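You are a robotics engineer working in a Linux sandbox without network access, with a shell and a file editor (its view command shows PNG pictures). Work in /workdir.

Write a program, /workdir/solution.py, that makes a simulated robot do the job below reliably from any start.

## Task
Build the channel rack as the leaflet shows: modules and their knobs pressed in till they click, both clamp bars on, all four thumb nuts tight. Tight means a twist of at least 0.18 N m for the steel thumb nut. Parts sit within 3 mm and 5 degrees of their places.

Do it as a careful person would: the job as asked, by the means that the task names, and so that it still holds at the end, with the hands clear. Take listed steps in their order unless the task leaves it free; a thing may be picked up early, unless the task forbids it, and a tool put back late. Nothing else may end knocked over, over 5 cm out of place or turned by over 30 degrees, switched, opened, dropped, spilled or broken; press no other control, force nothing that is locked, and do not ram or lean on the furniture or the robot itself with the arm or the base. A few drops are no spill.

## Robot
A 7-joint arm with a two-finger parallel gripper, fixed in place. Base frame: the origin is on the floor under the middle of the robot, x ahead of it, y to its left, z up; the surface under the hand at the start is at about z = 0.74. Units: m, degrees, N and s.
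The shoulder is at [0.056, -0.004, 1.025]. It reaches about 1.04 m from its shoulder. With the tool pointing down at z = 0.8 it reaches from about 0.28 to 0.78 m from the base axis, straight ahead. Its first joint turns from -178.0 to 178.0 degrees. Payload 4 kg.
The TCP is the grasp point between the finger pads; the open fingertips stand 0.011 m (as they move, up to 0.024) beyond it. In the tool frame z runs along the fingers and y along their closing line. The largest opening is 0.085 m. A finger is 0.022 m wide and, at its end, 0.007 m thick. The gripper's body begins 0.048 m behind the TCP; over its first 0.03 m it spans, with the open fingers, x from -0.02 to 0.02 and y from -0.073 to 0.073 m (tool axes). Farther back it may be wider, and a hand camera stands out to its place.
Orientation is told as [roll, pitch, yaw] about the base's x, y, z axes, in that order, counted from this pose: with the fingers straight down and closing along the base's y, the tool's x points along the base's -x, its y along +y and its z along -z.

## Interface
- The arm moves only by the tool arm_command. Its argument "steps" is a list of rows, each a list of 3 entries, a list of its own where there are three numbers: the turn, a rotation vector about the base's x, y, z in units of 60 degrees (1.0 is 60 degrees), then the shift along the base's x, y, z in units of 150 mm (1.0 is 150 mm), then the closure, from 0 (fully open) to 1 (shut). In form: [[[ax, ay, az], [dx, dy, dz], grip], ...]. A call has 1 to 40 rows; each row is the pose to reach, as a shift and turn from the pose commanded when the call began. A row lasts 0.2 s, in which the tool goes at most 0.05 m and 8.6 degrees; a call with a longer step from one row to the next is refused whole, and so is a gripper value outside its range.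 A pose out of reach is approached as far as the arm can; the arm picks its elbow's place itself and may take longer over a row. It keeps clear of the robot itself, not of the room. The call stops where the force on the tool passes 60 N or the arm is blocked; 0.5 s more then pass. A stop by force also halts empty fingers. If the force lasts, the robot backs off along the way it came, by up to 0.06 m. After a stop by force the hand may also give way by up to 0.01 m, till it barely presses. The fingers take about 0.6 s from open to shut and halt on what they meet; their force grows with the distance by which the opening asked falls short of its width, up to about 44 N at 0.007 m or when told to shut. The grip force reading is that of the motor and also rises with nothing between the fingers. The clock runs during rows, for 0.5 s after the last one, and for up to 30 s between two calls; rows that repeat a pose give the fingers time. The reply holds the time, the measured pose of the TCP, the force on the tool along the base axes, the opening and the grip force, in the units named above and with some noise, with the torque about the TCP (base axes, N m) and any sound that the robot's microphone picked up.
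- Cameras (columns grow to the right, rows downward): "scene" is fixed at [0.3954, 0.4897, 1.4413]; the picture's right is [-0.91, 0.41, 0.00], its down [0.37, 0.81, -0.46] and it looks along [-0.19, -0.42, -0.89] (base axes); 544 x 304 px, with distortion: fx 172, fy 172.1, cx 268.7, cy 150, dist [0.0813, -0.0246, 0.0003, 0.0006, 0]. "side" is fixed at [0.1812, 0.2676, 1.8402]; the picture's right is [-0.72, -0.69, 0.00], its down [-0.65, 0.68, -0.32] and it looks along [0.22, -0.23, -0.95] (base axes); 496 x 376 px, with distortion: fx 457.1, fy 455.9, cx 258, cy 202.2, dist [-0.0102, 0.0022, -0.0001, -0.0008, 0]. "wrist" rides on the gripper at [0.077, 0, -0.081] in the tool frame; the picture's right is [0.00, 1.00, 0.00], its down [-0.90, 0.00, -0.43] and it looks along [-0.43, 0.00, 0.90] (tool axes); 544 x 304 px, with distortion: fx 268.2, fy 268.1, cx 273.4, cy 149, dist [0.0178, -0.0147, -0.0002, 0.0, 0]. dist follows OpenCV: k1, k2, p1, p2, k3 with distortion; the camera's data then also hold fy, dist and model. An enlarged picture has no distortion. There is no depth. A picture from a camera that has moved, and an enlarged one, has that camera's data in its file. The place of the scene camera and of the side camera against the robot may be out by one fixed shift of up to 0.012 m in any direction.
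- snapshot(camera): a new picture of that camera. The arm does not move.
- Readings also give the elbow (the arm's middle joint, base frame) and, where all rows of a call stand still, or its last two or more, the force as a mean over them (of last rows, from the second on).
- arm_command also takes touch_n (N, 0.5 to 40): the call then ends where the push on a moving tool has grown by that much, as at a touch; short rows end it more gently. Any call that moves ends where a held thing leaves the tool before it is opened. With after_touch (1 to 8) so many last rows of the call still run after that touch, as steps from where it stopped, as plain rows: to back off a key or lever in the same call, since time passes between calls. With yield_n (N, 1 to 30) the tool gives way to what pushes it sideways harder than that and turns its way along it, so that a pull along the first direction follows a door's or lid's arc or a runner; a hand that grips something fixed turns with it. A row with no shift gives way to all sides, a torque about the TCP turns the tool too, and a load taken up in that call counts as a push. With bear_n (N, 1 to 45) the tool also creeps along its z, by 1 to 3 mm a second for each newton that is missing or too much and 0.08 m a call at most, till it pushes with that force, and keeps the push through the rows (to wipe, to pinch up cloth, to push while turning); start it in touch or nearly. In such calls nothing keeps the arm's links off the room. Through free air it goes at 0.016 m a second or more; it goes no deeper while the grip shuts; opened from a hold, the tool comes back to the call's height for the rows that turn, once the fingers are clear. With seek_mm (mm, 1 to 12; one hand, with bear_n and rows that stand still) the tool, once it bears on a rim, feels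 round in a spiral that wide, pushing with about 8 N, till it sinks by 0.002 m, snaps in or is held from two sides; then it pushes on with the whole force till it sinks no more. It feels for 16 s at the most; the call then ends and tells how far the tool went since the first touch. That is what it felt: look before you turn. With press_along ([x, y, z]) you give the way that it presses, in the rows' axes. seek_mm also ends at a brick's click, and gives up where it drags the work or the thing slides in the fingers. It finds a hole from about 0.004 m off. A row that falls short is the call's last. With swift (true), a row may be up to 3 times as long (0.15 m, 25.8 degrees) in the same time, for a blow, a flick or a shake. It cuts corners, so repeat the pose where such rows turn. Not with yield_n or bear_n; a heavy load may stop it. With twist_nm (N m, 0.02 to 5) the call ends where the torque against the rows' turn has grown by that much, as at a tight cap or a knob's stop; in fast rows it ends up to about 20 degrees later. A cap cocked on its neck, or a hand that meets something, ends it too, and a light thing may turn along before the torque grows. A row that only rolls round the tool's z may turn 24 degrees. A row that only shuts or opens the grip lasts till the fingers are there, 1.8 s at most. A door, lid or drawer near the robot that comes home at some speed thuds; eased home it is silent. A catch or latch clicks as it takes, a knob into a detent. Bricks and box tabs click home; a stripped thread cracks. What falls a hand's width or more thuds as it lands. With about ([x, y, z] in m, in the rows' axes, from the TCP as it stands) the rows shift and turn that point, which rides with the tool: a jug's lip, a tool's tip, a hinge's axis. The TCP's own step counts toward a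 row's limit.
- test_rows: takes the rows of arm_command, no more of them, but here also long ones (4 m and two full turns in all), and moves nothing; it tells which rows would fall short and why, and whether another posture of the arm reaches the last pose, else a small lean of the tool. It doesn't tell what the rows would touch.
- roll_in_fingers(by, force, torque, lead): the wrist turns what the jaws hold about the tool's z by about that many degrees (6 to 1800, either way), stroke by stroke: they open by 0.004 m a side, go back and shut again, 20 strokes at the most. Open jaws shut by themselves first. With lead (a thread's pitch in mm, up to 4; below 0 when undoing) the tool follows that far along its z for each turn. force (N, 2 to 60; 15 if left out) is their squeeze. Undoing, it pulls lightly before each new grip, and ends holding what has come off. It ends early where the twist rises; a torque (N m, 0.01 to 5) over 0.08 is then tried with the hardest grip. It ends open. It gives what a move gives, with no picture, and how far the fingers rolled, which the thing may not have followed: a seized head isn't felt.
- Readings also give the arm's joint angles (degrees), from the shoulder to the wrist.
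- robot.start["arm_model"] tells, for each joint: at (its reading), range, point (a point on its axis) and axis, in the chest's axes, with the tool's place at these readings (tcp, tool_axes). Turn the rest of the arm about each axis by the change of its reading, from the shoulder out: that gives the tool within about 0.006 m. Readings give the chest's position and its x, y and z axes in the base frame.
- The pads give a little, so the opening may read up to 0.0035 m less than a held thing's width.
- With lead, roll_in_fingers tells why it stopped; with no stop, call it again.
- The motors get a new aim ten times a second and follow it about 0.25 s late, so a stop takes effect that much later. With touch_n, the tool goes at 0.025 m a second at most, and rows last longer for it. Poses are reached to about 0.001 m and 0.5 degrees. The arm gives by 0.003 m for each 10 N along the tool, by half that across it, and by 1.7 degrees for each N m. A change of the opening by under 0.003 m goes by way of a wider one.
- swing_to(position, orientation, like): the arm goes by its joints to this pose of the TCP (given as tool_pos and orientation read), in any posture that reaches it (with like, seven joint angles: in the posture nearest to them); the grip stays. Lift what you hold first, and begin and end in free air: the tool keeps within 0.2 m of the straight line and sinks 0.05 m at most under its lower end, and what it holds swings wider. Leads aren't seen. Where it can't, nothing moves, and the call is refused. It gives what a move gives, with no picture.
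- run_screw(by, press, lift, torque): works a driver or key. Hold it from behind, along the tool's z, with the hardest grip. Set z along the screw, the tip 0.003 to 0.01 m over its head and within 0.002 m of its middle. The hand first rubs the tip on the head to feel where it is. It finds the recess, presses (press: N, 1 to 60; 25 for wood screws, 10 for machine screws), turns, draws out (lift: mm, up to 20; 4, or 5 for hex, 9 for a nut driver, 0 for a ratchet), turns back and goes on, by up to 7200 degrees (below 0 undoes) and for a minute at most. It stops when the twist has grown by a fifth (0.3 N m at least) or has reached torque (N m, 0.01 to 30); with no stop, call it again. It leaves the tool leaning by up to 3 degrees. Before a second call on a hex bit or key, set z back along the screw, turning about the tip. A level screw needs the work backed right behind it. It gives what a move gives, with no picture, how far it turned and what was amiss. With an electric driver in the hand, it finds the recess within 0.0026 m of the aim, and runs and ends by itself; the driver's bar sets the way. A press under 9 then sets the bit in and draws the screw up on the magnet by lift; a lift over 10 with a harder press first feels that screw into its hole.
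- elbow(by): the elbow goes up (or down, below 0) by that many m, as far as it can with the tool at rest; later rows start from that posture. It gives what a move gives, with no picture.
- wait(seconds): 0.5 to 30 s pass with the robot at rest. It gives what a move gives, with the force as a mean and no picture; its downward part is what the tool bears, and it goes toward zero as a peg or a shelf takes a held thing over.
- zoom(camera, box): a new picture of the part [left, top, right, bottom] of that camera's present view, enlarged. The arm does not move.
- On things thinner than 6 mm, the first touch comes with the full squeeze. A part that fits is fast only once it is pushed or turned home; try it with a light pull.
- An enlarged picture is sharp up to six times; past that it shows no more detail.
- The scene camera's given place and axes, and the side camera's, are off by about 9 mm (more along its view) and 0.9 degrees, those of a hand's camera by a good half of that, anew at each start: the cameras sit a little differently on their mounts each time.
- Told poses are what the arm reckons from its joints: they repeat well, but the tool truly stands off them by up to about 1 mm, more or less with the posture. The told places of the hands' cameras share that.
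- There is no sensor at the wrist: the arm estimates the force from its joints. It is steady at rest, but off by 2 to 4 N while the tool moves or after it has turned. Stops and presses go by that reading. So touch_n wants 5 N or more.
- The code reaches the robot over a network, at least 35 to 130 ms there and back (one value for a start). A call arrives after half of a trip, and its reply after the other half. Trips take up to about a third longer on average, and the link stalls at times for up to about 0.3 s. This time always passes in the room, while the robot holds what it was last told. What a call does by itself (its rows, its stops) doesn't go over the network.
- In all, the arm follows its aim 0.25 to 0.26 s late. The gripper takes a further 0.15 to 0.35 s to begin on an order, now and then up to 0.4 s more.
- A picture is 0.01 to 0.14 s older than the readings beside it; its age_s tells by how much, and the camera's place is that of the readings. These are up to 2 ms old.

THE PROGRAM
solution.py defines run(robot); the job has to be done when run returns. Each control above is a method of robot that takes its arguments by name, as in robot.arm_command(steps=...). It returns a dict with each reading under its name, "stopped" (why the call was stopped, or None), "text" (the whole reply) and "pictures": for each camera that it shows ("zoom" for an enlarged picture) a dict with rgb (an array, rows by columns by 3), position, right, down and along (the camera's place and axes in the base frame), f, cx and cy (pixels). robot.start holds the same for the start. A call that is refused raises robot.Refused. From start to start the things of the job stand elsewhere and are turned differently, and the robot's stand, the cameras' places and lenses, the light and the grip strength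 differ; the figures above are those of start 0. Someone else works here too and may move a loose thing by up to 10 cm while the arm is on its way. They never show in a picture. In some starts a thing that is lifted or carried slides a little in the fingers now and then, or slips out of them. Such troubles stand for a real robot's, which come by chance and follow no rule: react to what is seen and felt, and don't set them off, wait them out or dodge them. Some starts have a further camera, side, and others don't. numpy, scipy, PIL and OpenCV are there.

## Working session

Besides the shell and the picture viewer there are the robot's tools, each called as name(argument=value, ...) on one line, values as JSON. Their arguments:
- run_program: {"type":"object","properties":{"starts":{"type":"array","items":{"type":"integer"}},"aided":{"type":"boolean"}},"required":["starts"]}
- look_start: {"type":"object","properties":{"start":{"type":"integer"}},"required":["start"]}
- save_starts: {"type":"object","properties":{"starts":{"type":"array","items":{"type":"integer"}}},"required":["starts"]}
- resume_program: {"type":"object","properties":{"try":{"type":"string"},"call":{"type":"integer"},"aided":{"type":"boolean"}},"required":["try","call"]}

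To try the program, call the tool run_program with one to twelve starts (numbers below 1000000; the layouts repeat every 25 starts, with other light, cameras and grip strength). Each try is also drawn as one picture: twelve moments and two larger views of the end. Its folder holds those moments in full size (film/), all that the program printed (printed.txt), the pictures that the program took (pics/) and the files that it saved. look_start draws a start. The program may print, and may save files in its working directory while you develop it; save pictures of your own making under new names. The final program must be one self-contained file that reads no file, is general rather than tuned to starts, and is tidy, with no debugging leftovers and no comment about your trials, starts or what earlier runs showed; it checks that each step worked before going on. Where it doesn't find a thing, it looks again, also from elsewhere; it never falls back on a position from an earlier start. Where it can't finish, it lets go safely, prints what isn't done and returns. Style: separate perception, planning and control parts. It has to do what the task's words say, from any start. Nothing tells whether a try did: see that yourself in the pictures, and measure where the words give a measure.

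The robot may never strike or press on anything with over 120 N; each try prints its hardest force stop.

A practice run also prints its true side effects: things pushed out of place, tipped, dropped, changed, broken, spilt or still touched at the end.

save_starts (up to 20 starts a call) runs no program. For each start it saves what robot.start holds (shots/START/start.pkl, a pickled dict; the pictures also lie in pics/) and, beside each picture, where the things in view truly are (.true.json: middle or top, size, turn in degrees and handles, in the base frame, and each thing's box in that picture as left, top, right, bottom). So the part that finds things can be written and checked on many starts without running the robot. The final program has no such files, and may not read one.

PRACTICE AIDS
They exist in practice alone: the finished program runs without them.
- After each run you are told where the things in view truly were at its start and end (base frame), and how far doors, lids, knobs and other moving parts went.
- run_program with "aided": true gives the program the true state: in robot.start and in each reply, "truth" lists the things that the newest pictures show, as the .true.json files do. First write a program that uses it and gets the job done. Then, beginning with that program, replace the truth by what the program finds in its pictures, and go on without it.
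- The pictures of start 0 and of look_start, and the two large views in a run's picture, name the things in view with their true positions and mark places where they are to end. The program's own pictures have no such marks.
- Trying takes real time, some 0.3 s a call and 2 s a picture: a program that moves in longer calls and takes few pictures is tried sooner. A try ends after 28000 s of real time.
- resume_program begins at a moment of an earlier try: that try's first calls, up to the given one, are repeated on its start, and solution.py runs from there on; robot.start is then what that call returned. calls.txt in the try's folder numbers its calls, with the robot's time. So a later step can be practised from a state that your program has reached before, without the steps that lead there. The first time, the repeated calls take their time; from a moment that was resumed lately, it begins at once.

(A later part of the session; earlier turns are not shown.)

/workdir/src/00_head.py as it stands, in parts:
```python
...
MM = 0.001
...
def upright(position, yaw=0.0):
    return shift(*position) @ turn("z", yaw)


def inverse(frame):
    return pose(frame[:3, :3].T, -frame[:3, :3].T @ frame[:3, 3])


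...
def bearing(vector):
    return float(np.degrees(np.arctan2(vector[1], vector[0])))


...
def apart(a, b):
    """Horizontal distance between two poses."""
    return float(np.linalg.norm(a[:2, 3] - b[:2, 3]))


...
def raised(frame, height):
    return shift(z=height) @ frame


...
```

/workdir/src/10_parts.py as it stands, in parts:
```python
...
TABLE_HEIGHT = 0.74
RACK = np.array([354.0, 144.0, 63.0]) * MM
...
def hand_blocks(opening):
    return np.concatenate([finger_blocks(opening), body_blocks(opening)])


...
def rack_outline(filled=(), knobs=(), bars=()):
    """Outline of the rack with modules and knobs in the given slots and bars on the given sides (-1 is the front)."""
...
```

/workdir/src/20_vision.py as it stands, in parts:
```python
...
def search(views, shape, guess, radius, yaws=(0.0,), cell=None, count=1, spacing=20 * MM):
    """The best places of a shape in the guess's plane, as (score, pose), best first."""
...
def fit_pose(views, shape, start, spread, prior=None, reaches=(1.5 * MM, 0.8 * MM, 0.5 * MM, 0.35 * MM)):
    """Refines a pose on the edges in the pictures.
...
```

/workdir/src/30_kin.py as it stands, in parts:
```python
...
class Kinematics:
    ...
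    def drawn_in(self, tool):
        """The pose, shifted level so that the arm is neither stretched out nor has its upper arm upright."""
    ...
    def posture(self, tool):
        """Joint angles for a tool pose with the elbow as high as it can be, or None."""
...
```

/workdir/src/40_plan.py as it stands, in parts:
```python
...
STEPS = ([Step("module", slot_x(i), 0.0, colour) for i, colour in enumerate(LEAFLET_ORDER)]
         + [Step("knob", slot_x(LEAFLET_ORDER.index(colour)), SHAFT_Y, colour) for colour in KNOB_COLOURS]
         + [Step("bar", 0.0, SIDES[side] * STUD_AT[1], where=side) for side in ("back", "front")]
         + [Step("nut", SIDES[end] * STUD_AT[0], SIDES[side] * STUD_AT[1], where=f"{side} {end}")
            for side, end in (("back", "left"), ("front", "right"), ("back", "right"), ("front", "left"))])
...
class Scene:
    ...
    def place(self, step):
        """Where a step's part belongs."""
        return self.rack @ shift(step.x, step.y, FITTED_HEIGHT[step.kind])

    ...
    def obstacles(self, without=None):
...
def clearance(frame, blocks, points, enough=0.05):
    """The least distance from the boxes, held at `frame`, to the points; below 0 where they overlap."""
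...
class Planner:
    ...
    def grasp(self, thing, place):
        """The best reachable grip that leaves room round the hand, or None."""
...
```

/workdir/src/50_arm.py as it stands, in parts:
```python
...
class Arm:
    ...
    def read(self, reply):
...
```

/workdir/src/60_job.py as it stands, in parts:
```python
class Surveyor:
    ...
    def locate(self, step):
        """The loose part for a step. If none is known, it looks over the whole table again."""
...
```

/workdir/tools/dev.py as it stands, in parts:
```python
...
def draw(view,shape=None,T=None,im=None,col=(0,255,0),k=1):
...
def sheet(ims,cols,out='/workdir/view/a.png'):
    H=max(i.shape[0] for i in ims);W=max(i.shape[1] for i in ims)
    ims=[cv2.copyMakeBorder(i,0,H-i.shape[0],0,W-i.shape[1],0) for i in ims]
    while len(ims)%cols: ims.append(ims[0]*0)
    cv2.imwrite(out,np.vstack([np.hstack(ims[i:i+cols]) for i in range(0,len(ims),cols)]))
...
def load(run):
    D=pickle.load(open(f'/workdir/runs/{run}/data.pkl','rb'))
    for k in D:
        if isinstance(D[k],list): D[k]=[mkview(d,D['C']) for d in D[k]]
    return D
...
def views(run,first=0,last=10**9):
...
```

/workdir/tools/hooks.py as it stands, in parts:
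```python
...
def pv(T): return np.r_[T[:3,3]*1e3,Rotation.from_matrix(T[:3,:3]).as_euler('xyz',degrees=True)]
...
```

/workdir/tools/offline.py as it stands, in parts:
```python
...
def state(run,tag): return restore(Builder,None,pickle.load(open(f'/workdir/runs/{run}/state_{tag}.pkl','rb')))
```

```bash
cd /workdir && cat src/70_build.py; cat tools/hooks.py main.py exp8.py tools/offline.py tools/sum.sh tools/lg.sh tools/dev.py
```

```text
class Builder(Handler):
    """Fits the parts to the rack, step by step, and checks each step."""

    ATTEMPTS = 8
    NUT_OPENING, SNUG_TWIST = 2 * NUT_RADIUS + 8 * MM, 0.26

    def __init__(self, robot):
        super().__init__(robot)
        self.nut_homes = {}

    def fetch(self, step):
        """Gets the step's part into the fingers, held so that it can be fitted."""
        for _ in range(3):
            if self.pick(self.locate(step), self.scene.place(step)).direct:
                return
            self.set_down(self.scene.place(step))
        raise Trouble("no grip on it suits its place")

    def sight(self, step, place):
        """Corrects a pose on the rack by what the camera sees of the rack from here."""
        scene = self.scene
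        if step.kind == "knob":
            expected = scene.rack @ shift(step.x, 0.0, PLATE[2])
            view = self.mask(self.camera.frame(extent("knob", place, 25 * MM)))
            fit = measure(joined(dial_outline, plate_outline), view, expected, 3 * MM, (2, 2, 0.2, 0.1, 0.1, 0.3))
        else:
            expected, fit = scene.rack, self.fit_rack(self.camera.take(HandCamera.WHOLE))
        note("rack", None, fit, expected)
        if fit.support < 0.5:
            raise Trouble("the rack is not where it was seen")
        seen = fit.pose @ inverse(expected) @ place
        return upright(seen[:3, 3], yaw_of(seen))

    def approach(self, step, height):
        """Holds the load above its place and measures both. Returns the part's pose when it is home."""
        load, scene = self.load, self.scene
        for _ in range(3):
            place = self.planner.delivery(step.kind, load.seat, load.width, scene.place(step), scene.obstacles(load.thing))
            if place is None:
                raise Trouble("there is no room for the hand at the rack")
            self.travel(raised(place, height) @ inverse(load.seat))
            if self.check_load() < 5 * MM:
                break
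        home = self.sight(step, place)
        self.arm.sounds = ""
        return home

    def clicked(self):
        return "snap" in self.arm.sounds or "click" in self.arm.sounds

    def height_over(self, home):
        return (self.arm.pose @ self.load.seat)[2, 3] - home[2, 3]

    def fit_module(self, step):
        """Feeds the module in with its foot swung forward, past the connector, and presses till it clicks."""
        home = self.approach(step, MODULE_HEIGHT + 22 * MM)
        self.arm.move(raised(home, 54 * MM) @ inverse(self.load.seat), speed=0.05)
        left = self.lower(raised(home, 38 * MM), 10.0)
        note("entered", left, self.arm.force)
        if left > 9 * MM:
            self.arm.seek(3 * MM, 10.0)
            note("sought", self.height_over(home))
            if self.height_over(home) > 49 * MM:
                raise Trouble("it does not enter its slot")
        for y, swing in ((-0.3, 1.5), (-0.6, 3.0), (-1.5, 1.5)):
            tilted = home @ shift(0.0, y * MM, -17 * MM) @ turn("x", -swing) @ shift(z=17 * MM)
            self.lower(raised(tilted, 20 * MM), 13.0)
            left = self.lower(raised(tilted, 7 * MM), 11.0)
            note("inner", y, swing, left, self.arm.force)
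            if left < 2 * MM:
                break
        self.lower(raised(home, -8 * MM), 15.0)
        note("pressed", self.height_over(home), self.arm.sounds.strip(), self.arm.force)
        for _ in range(2):
            if not self.clicked() and self.height_over(home) < 4 * MM:
                self.lower(raised(home, -16 * MM), 14.0, speed=0.012)
                note("pressed harder", self.height_over(home), self.arm.sounds.strip(), self.arm.force)
        if not self.clicked():
            raise Trouble("it did not click")
        return home

    def fit_knob(self, step):
        home = self.approach(step, 40 * MM)
        self.arm.move(raised(home, 14 * MM) @ inverse(self.load.seat), speed=0.04)
        self.lower(raised(home, -8 * MM), 7.0, speed=0.012)
        note("entered", self.height_over(home), self.arm.sounds.strip(), self.arm.force)
        if not self.clicked():
            self.arm.seek(2.5 * MM, 14.0)
            note("sought", self.height_over(home), self.arm.sounds.strip())
        if not self.clicked():
            raise Trouble("it did not click")
        return home

    def fit_bar(self, step):
        home = self.approach(step, 55 * MM)
        self.arm.move(raised(home, 28 * MM) @ inverse(self.load.seat), speed=0.04)
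        self.lower(raised(home, -6 * MM), 7.0, speed=0.012)
        self.check_load()
        note("lowered", self.height_over(home), self.arm.force)
        if self.height_over(home) > 2 * MM:
            self.arm.seek(5 * MM, 10.0)
            self.check_load()
            note("sought", self.height_over(home))
        if self.height_over(home) > 2 * MM:
            raise Trouble("it does not go onto the studs")
        return home

    def fit_nut(self, step):
        """Sets the nut on its stud, where it sinks as far as the start of the thread."""
        home = self.approach(step, 45 * MM)
        self.arm.move(raised(home, 17 * MM) @ inverse(self.load.seat), speed=0.04)
        self.lower(home, 6.0, speed=0.012)
        note("lowered", self.height_over(home), self.arm.force)
        if self.height_over(home) > 10.5 * MM:
            self.arm.seek(2.5 * MM, 10.0)
            note("sought", self.height_over(home))
        if not 3.5 * MM < self.height_over(home) < 10.5 * MM:
            raise Trouble("it does not go onto the stud")
        return raised(home, self.height_over(home))

    def fit(self, step):
        """Fits the load, lets go and looks whether it has stayed in its place."""
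        thing = self.load.thing
        home = {"module": self.fit_module, "knob": self.fit_knob, "bar": self.fit_bar, "nut": self.fit_nut}[step.kind](step)
        self.let_go()
        view = self.camera.frame(extent(step.kind, home))
        radius = (0.0, 3 * MM) if step.kind == "bar" else 3 * MM
        fit = measure(outline_of(thing), view, home, radius, (2, 2, 0.3, 0.1, 0.1, 0.5))
        note("seated", thing, fit, home)
        if not self.clicked() and (fit.support < 0.5 or apart(fit.pose, home) > 2.5 * MM):
            raise Mislaid("it has not stayed in its place", thing)
        thing.pose = home if step.kind == "nut" else self.scene.place(step)
        self.scene.loose.remove(thing)
        self.scene.fitted[step] = thing

    def gauge_nut(self, step):
        """How far a nut has still to go down its stud. The first look, before it is turned, fixes its axis."""
        nut = self.scene.fitted[step]
        self.arm.prepare_opening(self.NUT_OPENING)
        self.travel(self.planner.nut_grip(raised(nut.pose, 25 * MM), self.scene.back))
        view = self.camera.frame(extent("nut", nut.pose, 14 * MM))
        if step in self.nut_homes:
            fit = max((fit_pose([view], nut_outline, raised(self.nut_homes[step], height), (0.2, 0.2, 2, 0.01, 0.01, 0.01),
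                                reaches=FINE) for height in np.arange(-1.0, 8.0) * MM), key=lambda fit: fit.support)
        else:
            fit = measure(nut_outline, view, nut.pose, 3 * MM, (3, 3, 0.01, 0.01, 0.01, 0.01))
        note("gauged", nut, fit, nut.pose)
        if fit.support < 0.6:
            self.nut_homes.pop(step, None)
            self.scene.loose.append(self.scene.fitted.pop(step))
            raise Mislaid("it is not on its stud", nut)
        return fit.pose[2, 3] - self.nut_homes.setdefault(step, raised(fit.pose, -THREAD_TRAVEL))[2, 3]

    def grip_slips(self, tool):
        """Turns on slowly with the hardest grip. The jaws ride up over a corner only if the nut stays behind."""
        arm, openings = self.arm, []
        arm.roll(tool)
        arm.set_opening(0.0)
        for angle in np.arange(0.0, 43.0, 7.0):
            arm.roll(tool @ turn("z", angle))
            openings.append(arm.opening)
        arm.set_opening(self.NUT_OPENING)
        note("openings", np.array(openings) * 1e3)
        return np.max(openings - np.minimum.accumulate(openings)) > 0.45 * MM

    def tighten(self, step):
        """Runs the nut down, stroke by stroke, till the twist is reached and the hardest grip slips on it."""
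        arm, height = self.arm, self.gauge_nut(step)
        home = self.nut_homes[step]
        sweep = self.planner.sweep(home, self.NUT_OPENING, self.scene.fitted[step])
        if sweep is None:
            raise Trouble("there is no room to turn it")
        heading, angle = sweep
        note("sweep", wrap(heading - self.scene.back), angle)
        self.travel(self.planner.nut_grip(raised(home, height + 20 * MM), heading))
        if arm.feel(self.planner.nut_grip(raised(home, height), heading), 7.0) > 3 * MM:
            raise Trouble("the fingers met something")
        tight = False
        while not tight and height > -2.5 * THREAD_PITCH:
            tool = self.planner.nut_grip(raised(home, max(height - 0.3 * MM, 0.0)), heading)
            arm.roll(tool)
            arm.set_opening(0.0)
            if abs(arm.opening - 2 * NUT_RADIUS) > 3 * MM:
                raise Trouble("the fingers missed it")
            resisted = not arm.roll(tool @ turn("z", angle), twist_nm=self.SNUG_TWIST)
            height -= THREAD_PITCH * max(abs(wrap(heading - yaw_of(arm.aim))), 45.0) / 360.0
            arm.set_opening(self.NUT_OPENING)
            tight = resisted and self.grip_slips(tool)
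        note("run down", height, tight)
        arm.move(raised(arm.aim, 30 * MM))
        if not tight or self.gauge_nut(step) > 2 * MM:
            raise Trouble("it is not tight on the bar")

    def recover(self, step, trouble, attempt):
        """Gets back to a known state after a trouble: a part that is gone is looked for, one that is held is taken anew."""
        mislaid = trouble.thing if isinstance(trouble, Mislaid) else None
        if self.load and not self.holding():
            mislaid = self.load.thing
            mislaid.pose, self.load = self.arm.pose @ self.load.seat, None
            note("LOST", mislaid, pv(mislaid.pose), pv(inverse(self.scene.rack) @ mislaid.pose), self.arm.sounds.strip()[-20:])
        self.back_off()
        if mislaid in self.scene.loose:
            self.scene.loose.remove(mislaid)
            self.search_near(mislaid.kind, mislaid.pose[:3, 3])
        elif self.load and attempt % 2 == 0:
            self.set_down(self.scene.place(step))

    def carry_out(self, step):
        trouble = None
        for attempt in range(self.ATTEMPTS):
            try:
                if trouble:
                    self.recover(step, trouble, attempt)
                if step not in self.scene.fitted:
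                    if self.load is None:
                        self.fetch(step)
                    self.fit(step)
                if step.kind == "nut":
                    self.tighten(step)
                return
            except (Trouble, self.arm.robot.Refused) as error:
                trouble = error
                print(f"{step}: {trouble}")
                note("TROUBLE", step, trouble)
        raise Impasse(f"{self.ATTEMPTS} attempts failed")

    def withdraw(self):
        """Sets down what is still held and takes the hand clear of the table."""
        with contextlib.suppress(Trouble, self.arm.robot.Refused):
            if not self.holding():
                self.load = None
            self.back_off()
            if self.load:
                self.set_down(self.scene.rack)
        with contextlib.suppress(Trouble, self.arm.robot.Refused):
            self.travel(self.planner.recess(self.scene.rack))


def run(robot):
    builder, left = Builder(robot), list(STEPS)
    try:
        builder.explore()
        save(builder, "survey")
        while left:
            builder.carry_out(left[0])
            save(builder, str(left[0]).replace(" ", ""))
            left.pop(0)
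    except (Trouble, Impasse, robot.Refused) as reason:
        print(f"Stopped: {reason}.")
        save(builder, "fail")
    if builder.scene:
        builder.withdraw()
    print("Not done: " + ", ".join(map(str, left)) + "." if left else "The rack is built.")
# ---- development hooks ----
import time,pickle,base64,re,traceback
np.set_printoptions(precision=2,suppress=True,linewidth=200)
def pv(T): return np.r_[T[:3,3]*1e3,Rotation.from_matrix(T[:3,:3]).as_euler('xyz',degrees=True)]
class DEV: calls=0; t=0.0; views=[]; verbose=False
def log(*a): print(f'[{DEV.calls} {DEV.t:.0f}s]',*a,file=open('log.txt','a'))
class Tap:
    def __init__(s,robot): s.r=robot; s.start=robot.start; s.Refused=robot.Refused
    def __getattr__(s,name):
        def call(**k):
            r=getattr(s.r,name)(**k); DEV.calls+=1; DEV.t=r.get('t',DEV.t); DEV.reply=r
            if name not in('zoom','snapshot'):
                o={a:b for a,b in k.items() if a!='steps'}
                extra=' '.join(l for l in r['text'].split('\n') if not re.match(r'(t|tool_pos|orientation|wrist_force|moment|gripper_width|grasp_force|joint angles|elbow|chest position|chest axes|mean force|joints allow[^:]*):',l))
                extra=re.sub(r'stopped in row.*','',extra)
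                if DEV.verbose or (extra and name!='elbow' and 'snap' not in extra) or (r.get('stopped') and not re.search('as much as was asked|by the amount asked',r['stopped'])): log(name,len(k.get('steps',[])),o,'pos',np.array(r.get('tool_pos',[0]))*1e3,'F',r.get('mean force',r.get('wrist_force')),'M',r.get('moment'),'w',r.get('gripper_width'),'|',str(r.get('stopped'))[:75],'|',extra)
            return r
        return call
_take=HandCamera.take
def take(self,box):
    v=_take(self,box); d=dict(v.__dict__); d['rgb']=v.rgb.astype(np.uint8); d.pop('clear'); d['call']=DEV.calls
    with open('views.pkl','ab') as f: pickle.dump(d,f)
    return v
HandCamera.take=take
def note(tag,*a):
    if len(a)==3 and isinstance(a[1],Fit):
        log(tag,a[0],'d',to_twist(inverse(a[2])@a[1].pose)*([1e3]*3+[57.3]*3),f'sup {a[1].support:.2f} seen {a[1].seen:.2f}')
        with open('fits.pkl','ab') as f: pickle.dump((DEV.calls,tag,None if a[0] is None else a[0].kind,a[1].pose,a[2]),f)
    else: log(tag,*[round(x*1e3,1) if isinstance(x,float) and abs(x)<.2 else x for x in a])
def plain(th): return (th.kind,th.pose,th.rgb,th.quality,th.colour)
def save(w,tag):
    sc=w.scene
    S=dict(homes={STEPS.index(k):v for k,v in w.nut_homes.items()},calls=DEV.calls,C=w.camera.correction,rack=sc.rack,leaflet=sc.leaflet,trays=sc.trays,loose=[plain(t) for t in sc.loose],fitted=[(STEPS.index(k),plain(t)) for k,t in sc.fitted.items()],
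           bias=w.arm.bias,commanded=w.arm.commanded,closure=w.arm.closure,load=None if w.load is None else (plain(w.load.thing),w.load.seat,w.load.width),room=sc.room and (sc.room.frame,(sc.room.radius*1e3).clip(0,255).astype(np.uint8)),lens=(w.camera.f,w.camera.centre,w.camera.size),kin=dict(w.kinematics.__dict__),
           told=w.arm.told,opening=w.arm.opening,joints=w.arm.joints,force=w.arm.force)
    pickle.dump(S,open(f'state_{tag}.pkl','wb')); log('saved',tag)
def restore(cls,robot,S):
    w=cls.__new__(cls); a=w.arm=Arm.__new__(Arm); a.robot=robot; K=Kinematics.__new__(Kinematics); K.__dict__.update(S['kin']); a.kinematics=w.kinematics=K
    for k in('bias','commanded','closure','told','opening','joints','force'): setattr(a,k,S[k])
    a.stopped=None; a.sounds=''; a.text=''
    c=w.camera=HandCamera.__new__(HandCamera); c.arm=a; c.correction=S['C']; c.f,c.centre,c.size=S['lens']
    sc=w.scene=Scene(S['rack']); sc.leaflet=S['leaflet']; sc.trays=S['trays']; sc.loose=[Thing(*t) for t in S['loose']]; sc.fitted={STEPS[t[0] if len(t)==2 else i]:Thing(*(t[1] if len(t)==2 else t)) for i,t in enumerate(S['fitted'])}
    sc.room=Room.__new__(Room); sc.room.frame,sc.room.radius=S['room'][0],S['room'][1]/1e3
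    w.nut_homes={STEPS[k]:v for k,v in S.get('homes',{}).items()}
    w.planner=Planner(K,sc); w.load=None if S['load'] is None else Load(Thing(*S['load'][0]),*S['load'][1:]); DEV.calls=S['calls']
    if w.load: w.load.thing=min((t for t in sc.loose if t.kind==w.load.thing.kind),key=lambda t:apart(t.pose,w.load.thing.pose))
    return w


_run=run
def run(robot):
    try: _run(Tap(robot))
    except Exception as e: log(traceback.format_exc()); print(repr(e))


def run(robot):
  try:
    w=restore(Builder,Tap(robot),STATE); sc=w.scene; arm=w.arm
    for t in sc.loose: t.pose=sc.standing(t.kind,t.pose) if t.kind!='bar' else t.pose
    for step in STEPS:
        if step not in sc.fitted: w.carry_out(step); save(w,str(step).replace(' ',''))
    w.withdraw()
  except Exception as e:
    log(traceback.format_exc()); print(repr(e))
exec(open('/workdir/tools/dev.py').read())
_h=open('/workdir/tools/hooks.py').read()
exec(_h[_h.index('def plain'):]); 
class DEV: calls=0
def log(*a): print(*a)
def note(*a): print(*a)
def state(run,tag): return restore(Builder,None,pickle.load(open(f'/workdir/runs/{run}/state_{tag}.pkl','rb')))
#!/bin/bash
# troubles of a batch: sum.sh NNN [pattern]
for d in runs/$1_start*; do echo "== $d $(tail -1 $d/log.txt | cut -c1-40)"; grep -E "${2:-TROUBLE|LOST|UNWIND|Error|sought|harder|thud|survey [0-9]|out of reach}" $d/log.txt | sed -e 's/  */ /g' | cut -c1-${3:-170}; done
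#!/bin/bash
# compact log
grep -v -E '^(tool_pos|orientation|wrist_force|moment|gripper_width|grasp_force|joint|elbow|chest|mean)|saved|File|\^\^|~~|^    ' runs/$1/log.txt | sed -e 's/stopped in row \([0-9]*\): the force on the tool changed[^|]*|/touch \1|/' -e 's/arm_command/cmd/' -e 's/  */ /g' | cut -c1-${2:-190}
import glob,pickle,sys,time,os,re
exec(compile(''.join(open(f).read() for f in sorted(glob.glob('/workdir/src/*.py'))),'solution','exec'))
np.set_printoptions(precision=2,suppress=True,linewidth=200)
def pv(T): return np.r_[T[:3,3]*1e3,Rotation.from_matrix(T[:3,:3]).as_euler('xyz',degrees=True)]
def draw(view,shape=None,T=None,im=None,col=(0,255,0),k=1):
    if im is None:
        im=view.rgb.clip(0,255).astype(np.uint8)[:,:,::-1].copy()
        cs,_=cv2.findContours(1-view.clear,cv2.RETR_LIST,cv2.CHAIN_APPROX_NONE)
        cv2.drawContours(im,cs,-1,(255,0,255),1)
        if k!=1: im=cv2.resize(im,None,fx=k,fy=k,interpolation=cv2.INTER_CUBIC)
    if shape is not None:
        o=shape(apply(inverse(T),view.eye)); px,_=view.project(apply(T,o[:,:3]))
        for u,v in (px+.5)*k-.5:
            if 0<=u<im.shape[1]-1 and 0<=v<im.shape[0]-1: im[int(round(v)),int(round(u))]=col
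    return im
def sheet(ims,cols,out='/workdir/view/a.png'):
    H=max(i.shape[0] for i in ims);W=max(i.shape[1] for i in ims)
    ims=[cv2.copyMakeBorder(i,0,H-i.shape[0],0,W-i.shape[1],0) for i in ims]
    while len(ims)%cols: ims.append(ims[0]*0)
    cv2.imwrite(out,np.vstack([np.hstack(ims[i:i+cols]) for i in range(0,len(ims),cols)]))
def label(im,t): cv2.putText(im,str(t),(3,14),0,0.5,(0,0,0),3); cv2.putText(im,str(t),(3,14),0,0.5,(0,255,255),1); return im
sys.path.insert(0,'/workdir/tools'); from truth import truth
def mkview(d,C='keep'):
    v=View.__new__(View); v.__dict__.update(d); v.rgb=d['rgb'].astype(np.float32)
    v.calibrate(inverse(v.told)@v.camera if isinstance(C,str) else C); return v
def load(run):
    D=pickle.load(open(f'/workdir/runs/{run}/data.pkl','rb'))
    for k in D:
        if isinstance(D[k],list): D[k]=[mkview(d,D['C']) for d in D[k]]
    return D
def mosaic(views,F,hx=.6,hy=.33,cell=.001):
    out=None
    for v in views:
        im,ok=v.rectify(F,hx,hy,cell)
        ys,xs=(np.indices(ok.shape)-np.array(ok.shape)[:,None,None]//2)*cell
        e=apply(inverse(F),v.eye); w=np.where(ok,1/(np.hypot(xs-e[0],ys-e[1])+.01),0)
        if out is None: out=im*0; W=w*0
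        out[w>W]=im[w>W]; W=np.maximum(W,w)
    return out[::-1,:,::-1].clip(0,255).astype(np.uint8).copy()
def views(run,first=0,last=10**9):
    out=[]
    with open(f'/workdir/runs/{run}/views.pkl','rb') as f:
        while True:
            try: d=pickle.load(f)
            except EOFError: break
            if first<=d['call']<=last:
                v=mkview(d,None if np.allclose(d['told'],d['camera']) else 'keep'); out.append(v)
    return out
def fits(run):
    F=[]
    with open(f'/workdir/runs/{run}/fits.pkl','rb') as f:
        while True:
            try: F.append(pickle.load(f))
            except EOFError: break
    return F
```

```bash
cd /workdir && cat > /tmp/a.py <<'E'
exec(open('tools/offline.py').read())
V=views('030_start100')
print(len(V), V[0].rgb.shape)
ims=[]
for v in V:
    az=bearing(v.eye-np.array([0.056,-0.004,0]))
    middle=upright((0.056,-0.004,TABLE_HEIGHT+RACK[2]),az)@upright((0.52,0,0),-90.)
    o=rack_outline()
    im=draw(v)
    for s,frame in search([v],o,middle,(0.35,0.2),np.arange(-90.,90.,2.),2.5*MM,count=3):
        fit=fit_pose([v],o,frame,(20,20,10,1.5,1.5,3),reaches=np.array([4,3,2,1.5,1])*MM)
        print(round(az),round(s,2),pv(fit.pose),round(fit.support,2),round(fit.seen,2))
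    ims.append(im)
sheet(ims[:4],2)
E
python3 /tmp/a.py; cat runs/030_start100/log.txt | head -20
```

```text
5 (307, 544, 3)
-19 0.41 [485.32 -41.36 791.1    0.27   0.82 -91.56] 0.81 0.8
-19 0.36 [483.97 -83.85 793.72   1.66  -0.33 -91.98] 0.64 0.87
-19 0.34 [486.19  -4.75 802.88  -1.43   1.01 -91.9 ] 0.52 0.73
10 0.42 [482.49 -39.65 790.31   0.37  -0.72 -91.12] 0.8 0.81
10 0.37 [482.75 -76.34 799.79  -2.07   0.89 -90.59] 0.56 0.76
10 0.36 [483.76   5.61 790.39   0.03  -3.05 -90.41] 0.53 0.87
-49 0.19 [ 451.35 -349.05  807.36    0.26   -0.63 -179.93] 0.3 1.0
-49 0.18 [ 414.13 -334.38  805.56    0.85    2.61  171.59] 0.27 1.0
-49 0.17 [ 496.65 -345.3   804.91   -0.17   -1.21  171.22] 0.25 0.94
40 0.26 [524.95 285.28 797.82   0.42  -1.63 -93.09] 0.33 0.93
40 0.26 [524.19 370.45 797.64   2.14  -2.82 -89.25] 0.33 0.88
40 0.23 [522.8  244.7  799.91   0.57   1.58 -92.02] 0.31 0.92
-79 0.16 [ 261.71 -433.19  795.14    0.14   -0.67 -177.68] 0.36 0.99
-79 0.14 [ 408.77 -330.21  802.39   -0.09   -0.84  166.2 ] 0.34 0.65
-79 0.13 [ 301.97 -433.64  800.67   -1.03   -0.24 -178.15] 0.3 0.99
[10 34s] Traceback (most recent call last):
  File "solution.py", line 1981, in run
    builder.explore()
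    ~~~~~~~~~~~~~~~^^
  File "solution.py", line 1585, in explore
    self.find_rack()
    ~~~~~~~~~~~~~~^^
  File "solution.py", line 1497, in find_rack
    raise Trouble("the rack is not in sight")
<run_path>.Trouble: the rack is not in sight

During handling of the above exception, another exception occurred:

Traceback (most recent call last):
  File "solution.py", line 2044, in run
    try: _run(Tap(robot))
         ~~~~^^^^^^^^^^^^
  File "solution.py", line 1989, in run
    save(builder, "fail")
    ~~~~^^^^^^^^^^^^^^^^^
```

View /workdir/view/a.png

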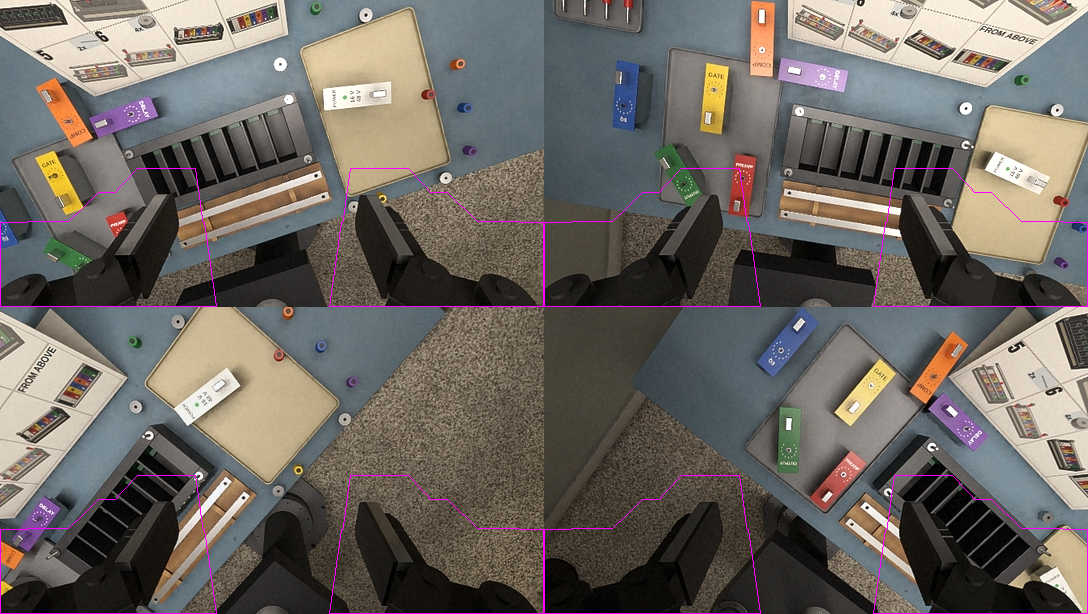

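```bash
cd /workdir && tools/lg.sh 030_start101 260 | head -60; echo; tools/lg.sh 030_start111 220 | tail -32; echo; tools/lg.sh 030_start103 240 | head -24
```

```text
[20 44s] calibrated 8 58.437483098781854
[48 80s] found module 7 of 7
[50 95s] colour knob [255. 216.88 69.14] [254.93 197.23 38.43]
[53 101s] colour knob [254.93 197.23 38.43] [253.68 196.88 34.31]
[56 110s] colour knob [253.68 196.88 34.31] [254.49 225.67 53.57]
[56 110s] found knob 6 of 6
[56 110s] found nut 4 of 4
[56 110s] found bar 2 of 2
[56 110s] survey 1 19 True
[57 118s] cmd 24 {} pos [ 203.5 -765.6 1042.6] F [4.5, 1.7, 2.9] M [-0.11, 0.74, -0.27] w 0.0851 | None | out of reach, approached as far as the arm can: row 19 (row 19: joint 7 at its end (1 is at the shoulder); short by 0.023 m and 4.0 degrees)
[57 118s] UNWIND [-107.7 72.5 -105.8 51.6 -91.6 -74.9 175.3]
[98 163s] found module 7 of 7
[100 201s] colour knob [254.07 205.13 58.65] [254.67 217.21 42.3 ]
[102 204s] colour knob [254.67 217.21 42.3 ] [254.13 203.92 37.57]
[104 212s] colour knob [254.13 203.92 37.57] [254.11 212.05 47.72]
[106 220s] colour knob [249.74 125.74 47.48] [249.9 120.08 45.51]

[322 603s] bar rack None d [ 0.01 -0.45 0.46 -0.18 -0.02 0.02] sup 0.97 seen 0.49
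[324 608s] close look bar d [ 0. -0.37 -0.18 -0. -0. 0.13] sup 0.99 seen 0.63
[327 613s] gripped bar [ 21.12 -0.43 16.55 180. 0.1 -0.05] 16.0 0.0
[330 618s] in hand bar d [ 0.03 -0.74 -0.46 -0. 1.01 -0.02] sup 1.00 seen 0.14
[331 618s] rack None d [ 0.11 -0.12 -0.07 0.01 0.03 -0.03] sup 0.80 seen 0.30
[334 624s] in hand bar d [ 0.01 -0.05 -0.14 -0. 0.38 0.03] sup 0.92 seen 0.14
[334 624s] lowered -0.2 [-0.3 1. 0.2]
[337 628s] seated bar d [-1.72 0.33 -0.05 -0. 0.02 -0.21] sup 0.92 seen 0.64
[337 628s] UNWIND [ -2.5 21.6 10.7 106.7 -3.7 51.9 -81.3]
[339 636s] UNWIND [-26.2 14.6 3.2 79.3 -0.6 86.2 0.5]
[341 638s] TROUBLE back left nut the arm can't get there
[342 640s] UNWIND [-26.2 14.7 3.2 79.3 -0.6 86.2 0.5]
[344 643s] UNWIND [-26.2 14.6 3.2 79.3 -0.6 86.2 0.5]
[346 646s] TROUBLE back left nut the arm can't get there
[347 647s] UNWIND [-26.2 14.7 3.2 79.3 -0.6 86.2 0.5]
[349 651s] UNWIND [-26.2 14.6 3.2 79.3 -0.6 86.2 0.5]
[351 654s] TROUBLE back left nut the arm can't get there
[352 655s] UNWIND [-26.2 14.6 3.2 79.3 -0.6 86.2 0.5]
[354 659s] UNWIND [-26.2 14.6 3.2 79.3 -0.6 86.2 0.5]
[356 661s] TROUBLE back left nut the arm can't get there
[357 662s] UNWIND [-26.2 14.6 3.2 79.3 -0.6 86.2 0.5]
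[359 666s] UNWIND [-26.2 14.6 3.2 79.3 -0.6 86.2 0.5]
[361 668s] TROUBLE back left nut the arm can't get there
[362 670s] UNWIND [-26.2 14.7 3.2 79.3 -0.6 86.2 0.5]
[364 674s] UNWIND [-26.2 14.6 3.2 79.3 -0.6 86.2 0.5]
[366 676s] TROUBLE back left nut the arm can't get there
[367 677s] UNWIND [-26.2 14.7 3.2 79.3 -0.6 86.2 0.5]
[369 681s] UNWIND [-26.2 14.7 3.2 79.3 -0.6 86.2 0.5]
[371 683s] TROUBLE back left nut the arm can't get there
[372 685s] UNWIND [-26.2 14.7 3.2 79.3 -0.6 86.2 0.5]
[374 688s] UNWIND [-26.2 14.6 3.2 79.3 -0.6 86.2 0.5]
[376 691s] TROUBLE back left nut the arm can't get there

[27 53s] calibrated 8 74.7514111275548
[35 71s] cmd 16 {} pos [ 690.8 178.8 1106.6] F [-3.4, -0.8, 0.2] M [0.23, -0.64, -0.01] w 0.0853 | None | out of reach, approached as far as the arm can: row 12 (row 12: joint 1 at its end (1 is at the shoulder); short by 0.017 m and 0.0 de
[35 71s] UNWIND [175.3 -55.5 90.3 41.7 75.3 103. -38.2]
[60 102s] found module 7 of 7
[60 102s] found knob 6 of 6
[60 102s] found nut 4 of 4
[60 102s] found bar 2 of 2
[60 102s] survey 1 19 True
[99 149s] found module 7 of 7
[99 149s] found knob 6 of 6
[99 149s] found nut 4 of 4
[99 149s] found bar 2 of 2
[99 149s] survey 1 19 True
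[101 187s] close look white module d [ 0.36 0.39 -1.43 0.97 -0.95 -0.12] sup 0.97 seen 0.91
[104 192s] gripped white module [ 31.87 -0.08 31.53 174.9 -0. 89.96] 11.9 4.999999999999992
[108 202s] in hand white module d [ 0.56 0.38 -0.53 -0.66 -0.01 -0.01] sup 0.94 seen 0.56
[109 202s] rack None d [-0.17 -0.25 -0.92 0.05 -0.06 0.12] sup 0.99 seen 0.38
[111 205s] entered 0.2 [ 0.9 1.9 -0.7]
[113 208s] inner -0.3 1.5 0.1 [ 2.2 -0.7 -2.3]
[114 210s] pressed 0.7 snap [-1.4 -0.6 12.2]
[117 213s] seated white module d [ 0.26 -0.06 -0.21 0.01 -0.03 -0.04] sup 0.82 seen 0.88
[119 218s] close look red module d [ 0.31 -0.05 -1.46 0.89 -0.76 0. ] sup 0.95 seen 0.89
[122 223s] gripped red module [ 34.22 0.13 27.27 179.9 0. 90.04] 11.9 0.0
[125 232s] in hand red module d [ 0.36 0.02 -0.75 -0.66 0.02 0.12] sup 0.95 seen 0.61
```

```bash
cd /workdir && tools/lg.sh 030_start104 230 | grep -v -E "close look|in hand|rack None|seated|entered|inner|pressed |gripped" | head -90
```

```text
[21 47s] calibrated 8 56.2244200698048
[47 82s] found module 7 of 7
[49 99s] colour knob [249.9 209.85 57.65] [239.9 198.8 39.93]
[49 99s] found knob 6 of 6
[49 99s] found nut 4 of 4
[49 99s] found bar 2 of 2
[49 99s] survey 2 19 True
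[59 132s] cmd 19 {} pos [ 487.4 -356.9 929.8] F [2.1, -0.6, -3.9] M [0.04, 0.46, -0.22] w 0.012 | None | out of reach, approached as far as the arm can: row 4 (row 4: joint 5, 6 at its end (1 is at the shoulder); short by 0.012 m 
[59 132s] UNWIND [ -32.7 65.9 9.6 23.7 -176.5 -118.1 -154.5]
[60 133s] cmd 4 {} pos [ 483.1 -353.9 944.8] F [2.6, -1.7, -4.0] M [0.17, 0.58, -0.43] w 0.012 | None | out of reach, approached as far as the arm can: row 2 (row 2: joint 5, 6 at its end (1 is at the shoulder); short by 0.01 m an
[62 136s] cmd 12 {} pos [ 487.4 -337.2 943.2] F [2.3, -1.1, -4.0] M [0.09, 0.39, -0.45] w 0.012 | None | out of reach, approached as far as the arm can: row 4 (row 4: joint 5, 6 at its end (1 is at the shoulder); short by 0.006 m 
[62 136s] UNWIND [ -32.9 62.7 6.2 28. -176.5 -117.3 -162. ]
[63 136s] cmd 3 {} pos [ 486.5 -337. 952.2] F [2.9, 0.1, -3.6] M [-0.03, 0.56, -0.29] w 0.012 | None | out of reach, approached as far as the arm can: row 2 (row 2: joint 5, 6 at its end (1 is at the shoulder); short by 0.019 m an
[64 138s] TROUBLE white module the arm can't get there
[65 139s] cmd 11 {} pos [ 496. -309.9 950.9] F [2.3, -1.5, -3.9] M [0.2, 0.4, -0.31] w 0.012 | None | out of reach, approached as far as the arm can: row 5 (row 5: joint 5, 6, 7 at its end (1 is at the shoulder); short by 0.016 m 
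[65 139s] UNWIND [ -34.2 60.7 -0.9 30.7 -176.5 -116.8 -175.1]
[66 140s] cmd 2 {} pos [ 494.6 -309.2 957.7] F [2.2, -1.4, -3.7] M [0.24, 0.48, -0.34] w 0.012 | None | out of reach, approached as far as the arm can: row 1 (row 1: joint 5, 6, 7 at its end (1 is at the shoulder); short by 0.008 
[82 178s] TROUBLE white module it did not click
[84 185s] cmd 40 {} pos [ 508.4 -323.7 929.4] F [-1.4, 1.8, -3.4] M [-0.18, -0.07, -0.08] w 0.012 | None | out of reach, approached as far as the arm can: row 12 (row 12: joint 5, 6 at its end (1 is at the shoulder); short by 0.01
[84 185s] UNWIND [ -45.3 66.5 -20.6 24.8 -175.1 -117.2 151.6]
[85 186s] cmd 4 {} pos [ 506.6 -322.5 938. ] F [-1.4, 0.5, -3.4] M [-0.03, -0.29, -0.1] w 0.012 | None | out of reach, approached as far as the arm can: row 2 (row 2: joint 5, 6 at its end (1 is at the shoulder); short by 0.017 m 
[94 208s] set down white module [ 138.74 -778.53 793.21 0. 0. 47.2 ]
[96 218s] cmd 26 {} pos [ 99.2 -558.4 900.4] F [4.0, -3.2, -2.3] M [0.22, 0.67, -0.12] w 0.0264 | None | out of reach, approached as far as the arm can: row 3 (row 3: joint 5, 6 at its end (1 is at the shoulder); short by 0.011 m 
[96 218s] UNWIND [ -73.5 70.7 18.6 22.3 -175.6 -117.8 -141.5]
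[97 219s] cmd 6 {} pos [ 97.1 -550.4 929.9] F [3.1, -1.9, -2.3] M [0.2, 0.57, -0.32] w 0.0264 | None | out of reach, approached as far as the arm can: row 3 (row 3: joint 5, 6 at its end (1 is at the shoulder); short by 0.011 m an
[256 518s] cmd 33 {} pos [ 456.2 -391.5 878.4] F [-3.2, 2.5, -0.4] M [-0.11, -0.32, -0.01] w 0.0 | None | heard: thud, thud, thud, thud
[256 518s] TROUBLE blue knob it has left the fingers
[256 518s] LOST blue knob [ 455.39 -390.6 866.88 -0.2 0.02 -40.28] [-0.29 18.15 63.68 -0.2 0.02 94.87] ud, thud, thud, thud
[261 523s] found knob 0 of 1
[264 527s] found knob 0 of 1
[268 536s] found knob 0 of 1
[292 563s] found knob 0 of 1
[331 599s] found knob 1 of 1
[334 612s] TROUBLE blue knob it is not where it was seen
[339 618s] found knob 1 of 1
[341 621s] TROUBLE blue knob it is not where it was seen
[346 627s] found knob 1 of 1
[348 630s] TROUBLE blue knob it is not where it was seen
[353 636s] found knob 1 of 1
[355 639s] TROUBLE blue knob it is not where it was seen
[360 645s] found knob 1 of 1
[362 648s] TROUBLE blue knob it is not where it was seen
[367 654s] found knob 1 of 1
[369 657s] TROUBLE blue knob it is not where it was seen
[374 663s] found knob 1 of 1
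[376 666s] TROUBLE blue knob it is not where it was seen
```

```bash
cd /workdir && sed -n 28,40p runs/030_start103/calls.txt | cut -c1-200; cat > /tmp/a.py <<'E'
exec(open('tools/offline.py').read())
w=state('030_start103','survey'); K=w.kinematics
print(K.upper,K.fore,K.hand,K.shoulder)
for v in views('030_start103',20,40)[::2]: print(v.call,pv(v.tool),K.posture(v.tool), round(apart(v.tool,K.drawn_in(v.tool))*1e3))
w=state('030_start104','survey'); K=w.kinematics
for v in views('030_start104',44,56): print(v.call,pv(v.tool),K.posture(v.tool))
print(w.arm.joints)
w=state('030_start111','fail'); K=w.kinematics; sc=w.scene
print(pv(sc.rack), pv(sc.leaflet))
for t in sc.loose: print(t, pv(inverse(sc.rack)@t.pose), pv(t.pose))
step=STEPS[15]; th=w.locate(step); g=w.planner.grasp(th,sc.place(step)); print(pv(g.tool)); goal=raised(g.tool,.08)
print(pv(K.drawn_in(goal)))
for h in (0,.02,.04,.07,.1,.14,.2,.28):
    t=K.drawn_in(raised(goal,h)); print(h,pv(t),clearance(t,hand_blocks(.04),sc.obstacles()))
E
python3 /tmp/a.py
```

```text
28 59.6 s arm_command
29 61.2 s elbow
30 61.2 s zoom
31 65.6 s arm_command
32 66.8 s elbow
33 66.8 s zoom
34 66.9 s zoom
35 70.6 s arm_command
36 71.3 s arm_command
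37 79.2 s swing_to
38 82.0 s arm_command
39 82.0 s zoom
40 82.1 s zoom
0.4208091504452041 0.3144515793883135 0.3095013731797261 [0.06 0.   1.02]
21 [ 505.75  -80.03  952.83 -179.85  -34.97  -38.92] [  5.48  12.79   0.   123.81  56.51  28.6  -91.71] 0
27 [ 560.36 -170.38 1024.45  179.94    9.96 -138.59] [ -24.28   27.99    0.     74.35   -9.47   73.78 -111.99] 0
33 [ 680.76 -143.71 1106.05 -179.91  -14.77    1.2 ] [-15.21  36.42   0.    45.94  -4.24  83.49  16.36] 0
39 [ 674.08  235.94 1106.06 -179.95  -15.19    1.34] [ 23.53  40.58   0.    38.35   5.65  86.96 -21.81] 0
44 [ 120.5  -593.46 1104.39  179.8   -15.05  -44.96] [-89.68  31.91   0.    54.22 -10.46  83.02  44.98]
46 [ 213.51 -685.69 1089.96  179.94  -25.18  -45.03] [-84.29  42.27   0.    41.56 -16.01  76.64  40.27]
47 [ 213.41 -685.69 1089.86  179.94  -25.18  -45.04] [-84.29  42.27   0.    41.59 -16.01  76.62  40.28]
49 [ 344.02 -398.45  877.38 -179.81  -59.75  -20.17] [ -55.44   46.34   40.    134.05 -110.31   82.85  162.01]
53 [ 158.99 -794.81  903.26 -179.98   30.15  137.46] [ -91.4    63.92    0.     33.22  -24.83   64.16 -123.89]
[-129.5   77.6  -77.7  131.4  -40.2  -22.5  120.3]
[ 513.06 -105.2   803.42    0.      0.    -95.75] [665.34 -79.78 738.81  60.3    0.11 -91.09]
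nut [450.28  73.8  -48.     0.     0.    -0.39] [ 541.35 -560.62  755.42    0.      0.    -96.14]
nut [ 422.14 -199.16  -48.      0.      0.     -0.48] [ 272.59 -505.26  755.42    0.      0.    -96.24]
nut [ 402.4  -112.79  -44.      0.      0.     -0.48] [ 360.5  -494.27  759.42    0.      0.    -96.24]
nut [240.57 249.3  -48.     0.     0.    -0.39] [ 736.99 -369.54  755.42    0.      0.    -96.14]
[ 735.12 -369.59  770.49  180.    -15.      1.38]
[ 735.12 -369.59  850.49  180.    -15.      1.38]
0 [ 735.12 -369.59  850.49  180.    -15.      1.38] 0.007856269974811814
0.02 [ 735.12 -369.59  870.49  180.    -15.      1.38] 0.007621227112613758
0.04 [ 735.12 -369.59  890.49  180.    -15.      1.38] 0.007324461418975625
0.07 [ 730.61 -366.77  920.49  180.    -15.      1.38] 0.004923244771170136
0.1 [ 722.89 -361.96  950.49  180.    -15.      1.38] 0.03251411694078604
0.14 [ 710.68 -354.34  990.49  180.    -15.      1.38] 0.05
0.2 [ 687.93 -340.14 1050.49  180.    -15.      1.38] 0.05
0.28 [ 648.18 -315.32 1130.49  180.    -15.      1.38] 0.05
```

```bash
cd /workdir && ls runs/030_start104 runs/030_start104/film; cat tools/truth.py; python3 - <<'E'
import json,glob,collections
names=collections.defaultdict(list)
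for f in sorted(glob.glob('shots/*/pics/*scene.true.json')+glob.glob('shots/*/pics/*side.true.json')):
    d=json.load(open(f))
    for t in (d if isinstance(d,list) else d.get('things',d)):
        names[t['name']].append(t)
for k,v in names.items(): print(k,len(v),{a:b for a,b in v[0].items() if a in('size','middle','top')})
E
```

```text
runs/030_start104:
calls.txt
film
film.png
fits.pkl
log.txt
pics
printed.txt
solution.py
state_bluemodule.pkl
state_fail.pkl
state_greenmodule.pkl
state_orangemodule.pkl
state_purplemodule.pkl
state_redknob.pkl
state_redmodule.pkl
state_survey.pkl
state_whitemodule.pkl
state_yellowknob.pkl
state_yellowmodule.pkl
views.pkl

runs/030_start104/film:
00_0s.png
01_36s.png
02_63s.png
03_99s.png
04_130s.png
05_173s.png
06_232s.png
07_287s.png
08_365s.png
09_451s.png
10_563s.png
11_675s.png
import pickle,json,glob,numpy as np
def truth(s):
    th={}
    for f in glob.glob(f'/workdir/shots/{s%25}/pics/*.true.json'):
        for t in json.load(open(f))['things']: th[(t['name'],tuple(t['centre']))]=t
    return list(th.values())
rack case 80 {'size': [0.354, 0.144, 0.09]}
clamp bar 160 {'size': [0.348, 0.016, 0.01]}
white power module 80 {'size': [0.041, 0.128, 0.075]}
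red preamp module 80 {'size': [0.041, 0.128, 0.075]}
yellow gate module 80 {'size': [0.041, 0.128, 0.075]}
blue equaliser module 80 {'size': [0.041, 0.128, 0.075]}
orange compressor module 80 {'size': [0.041, 0.128, 0.075]}
purple delay module 80 {'size': [0.041, 0.128, 0.075]}
green output module 80 {'size': [0.041, 0.128, 0.075]}
red knob 80 {'size': [0.02, 0.02, 0.018]}
yellow knob 80 {'size': [0.02, 0.02, 0.018]}
blue knob 80 {'size': [0.02, 0.02, 0.018]}
orange knob 80 {'size': [0.02, 0.02, 0.018]}
purple knob 78 {'size': [0.02, 0.02, 0.018]}
green knob 80 {'size': [0.02, 0.02, 0.018]}
steel thumb nut 2 {'size': [0.026, 0.026, 0.015]}
```

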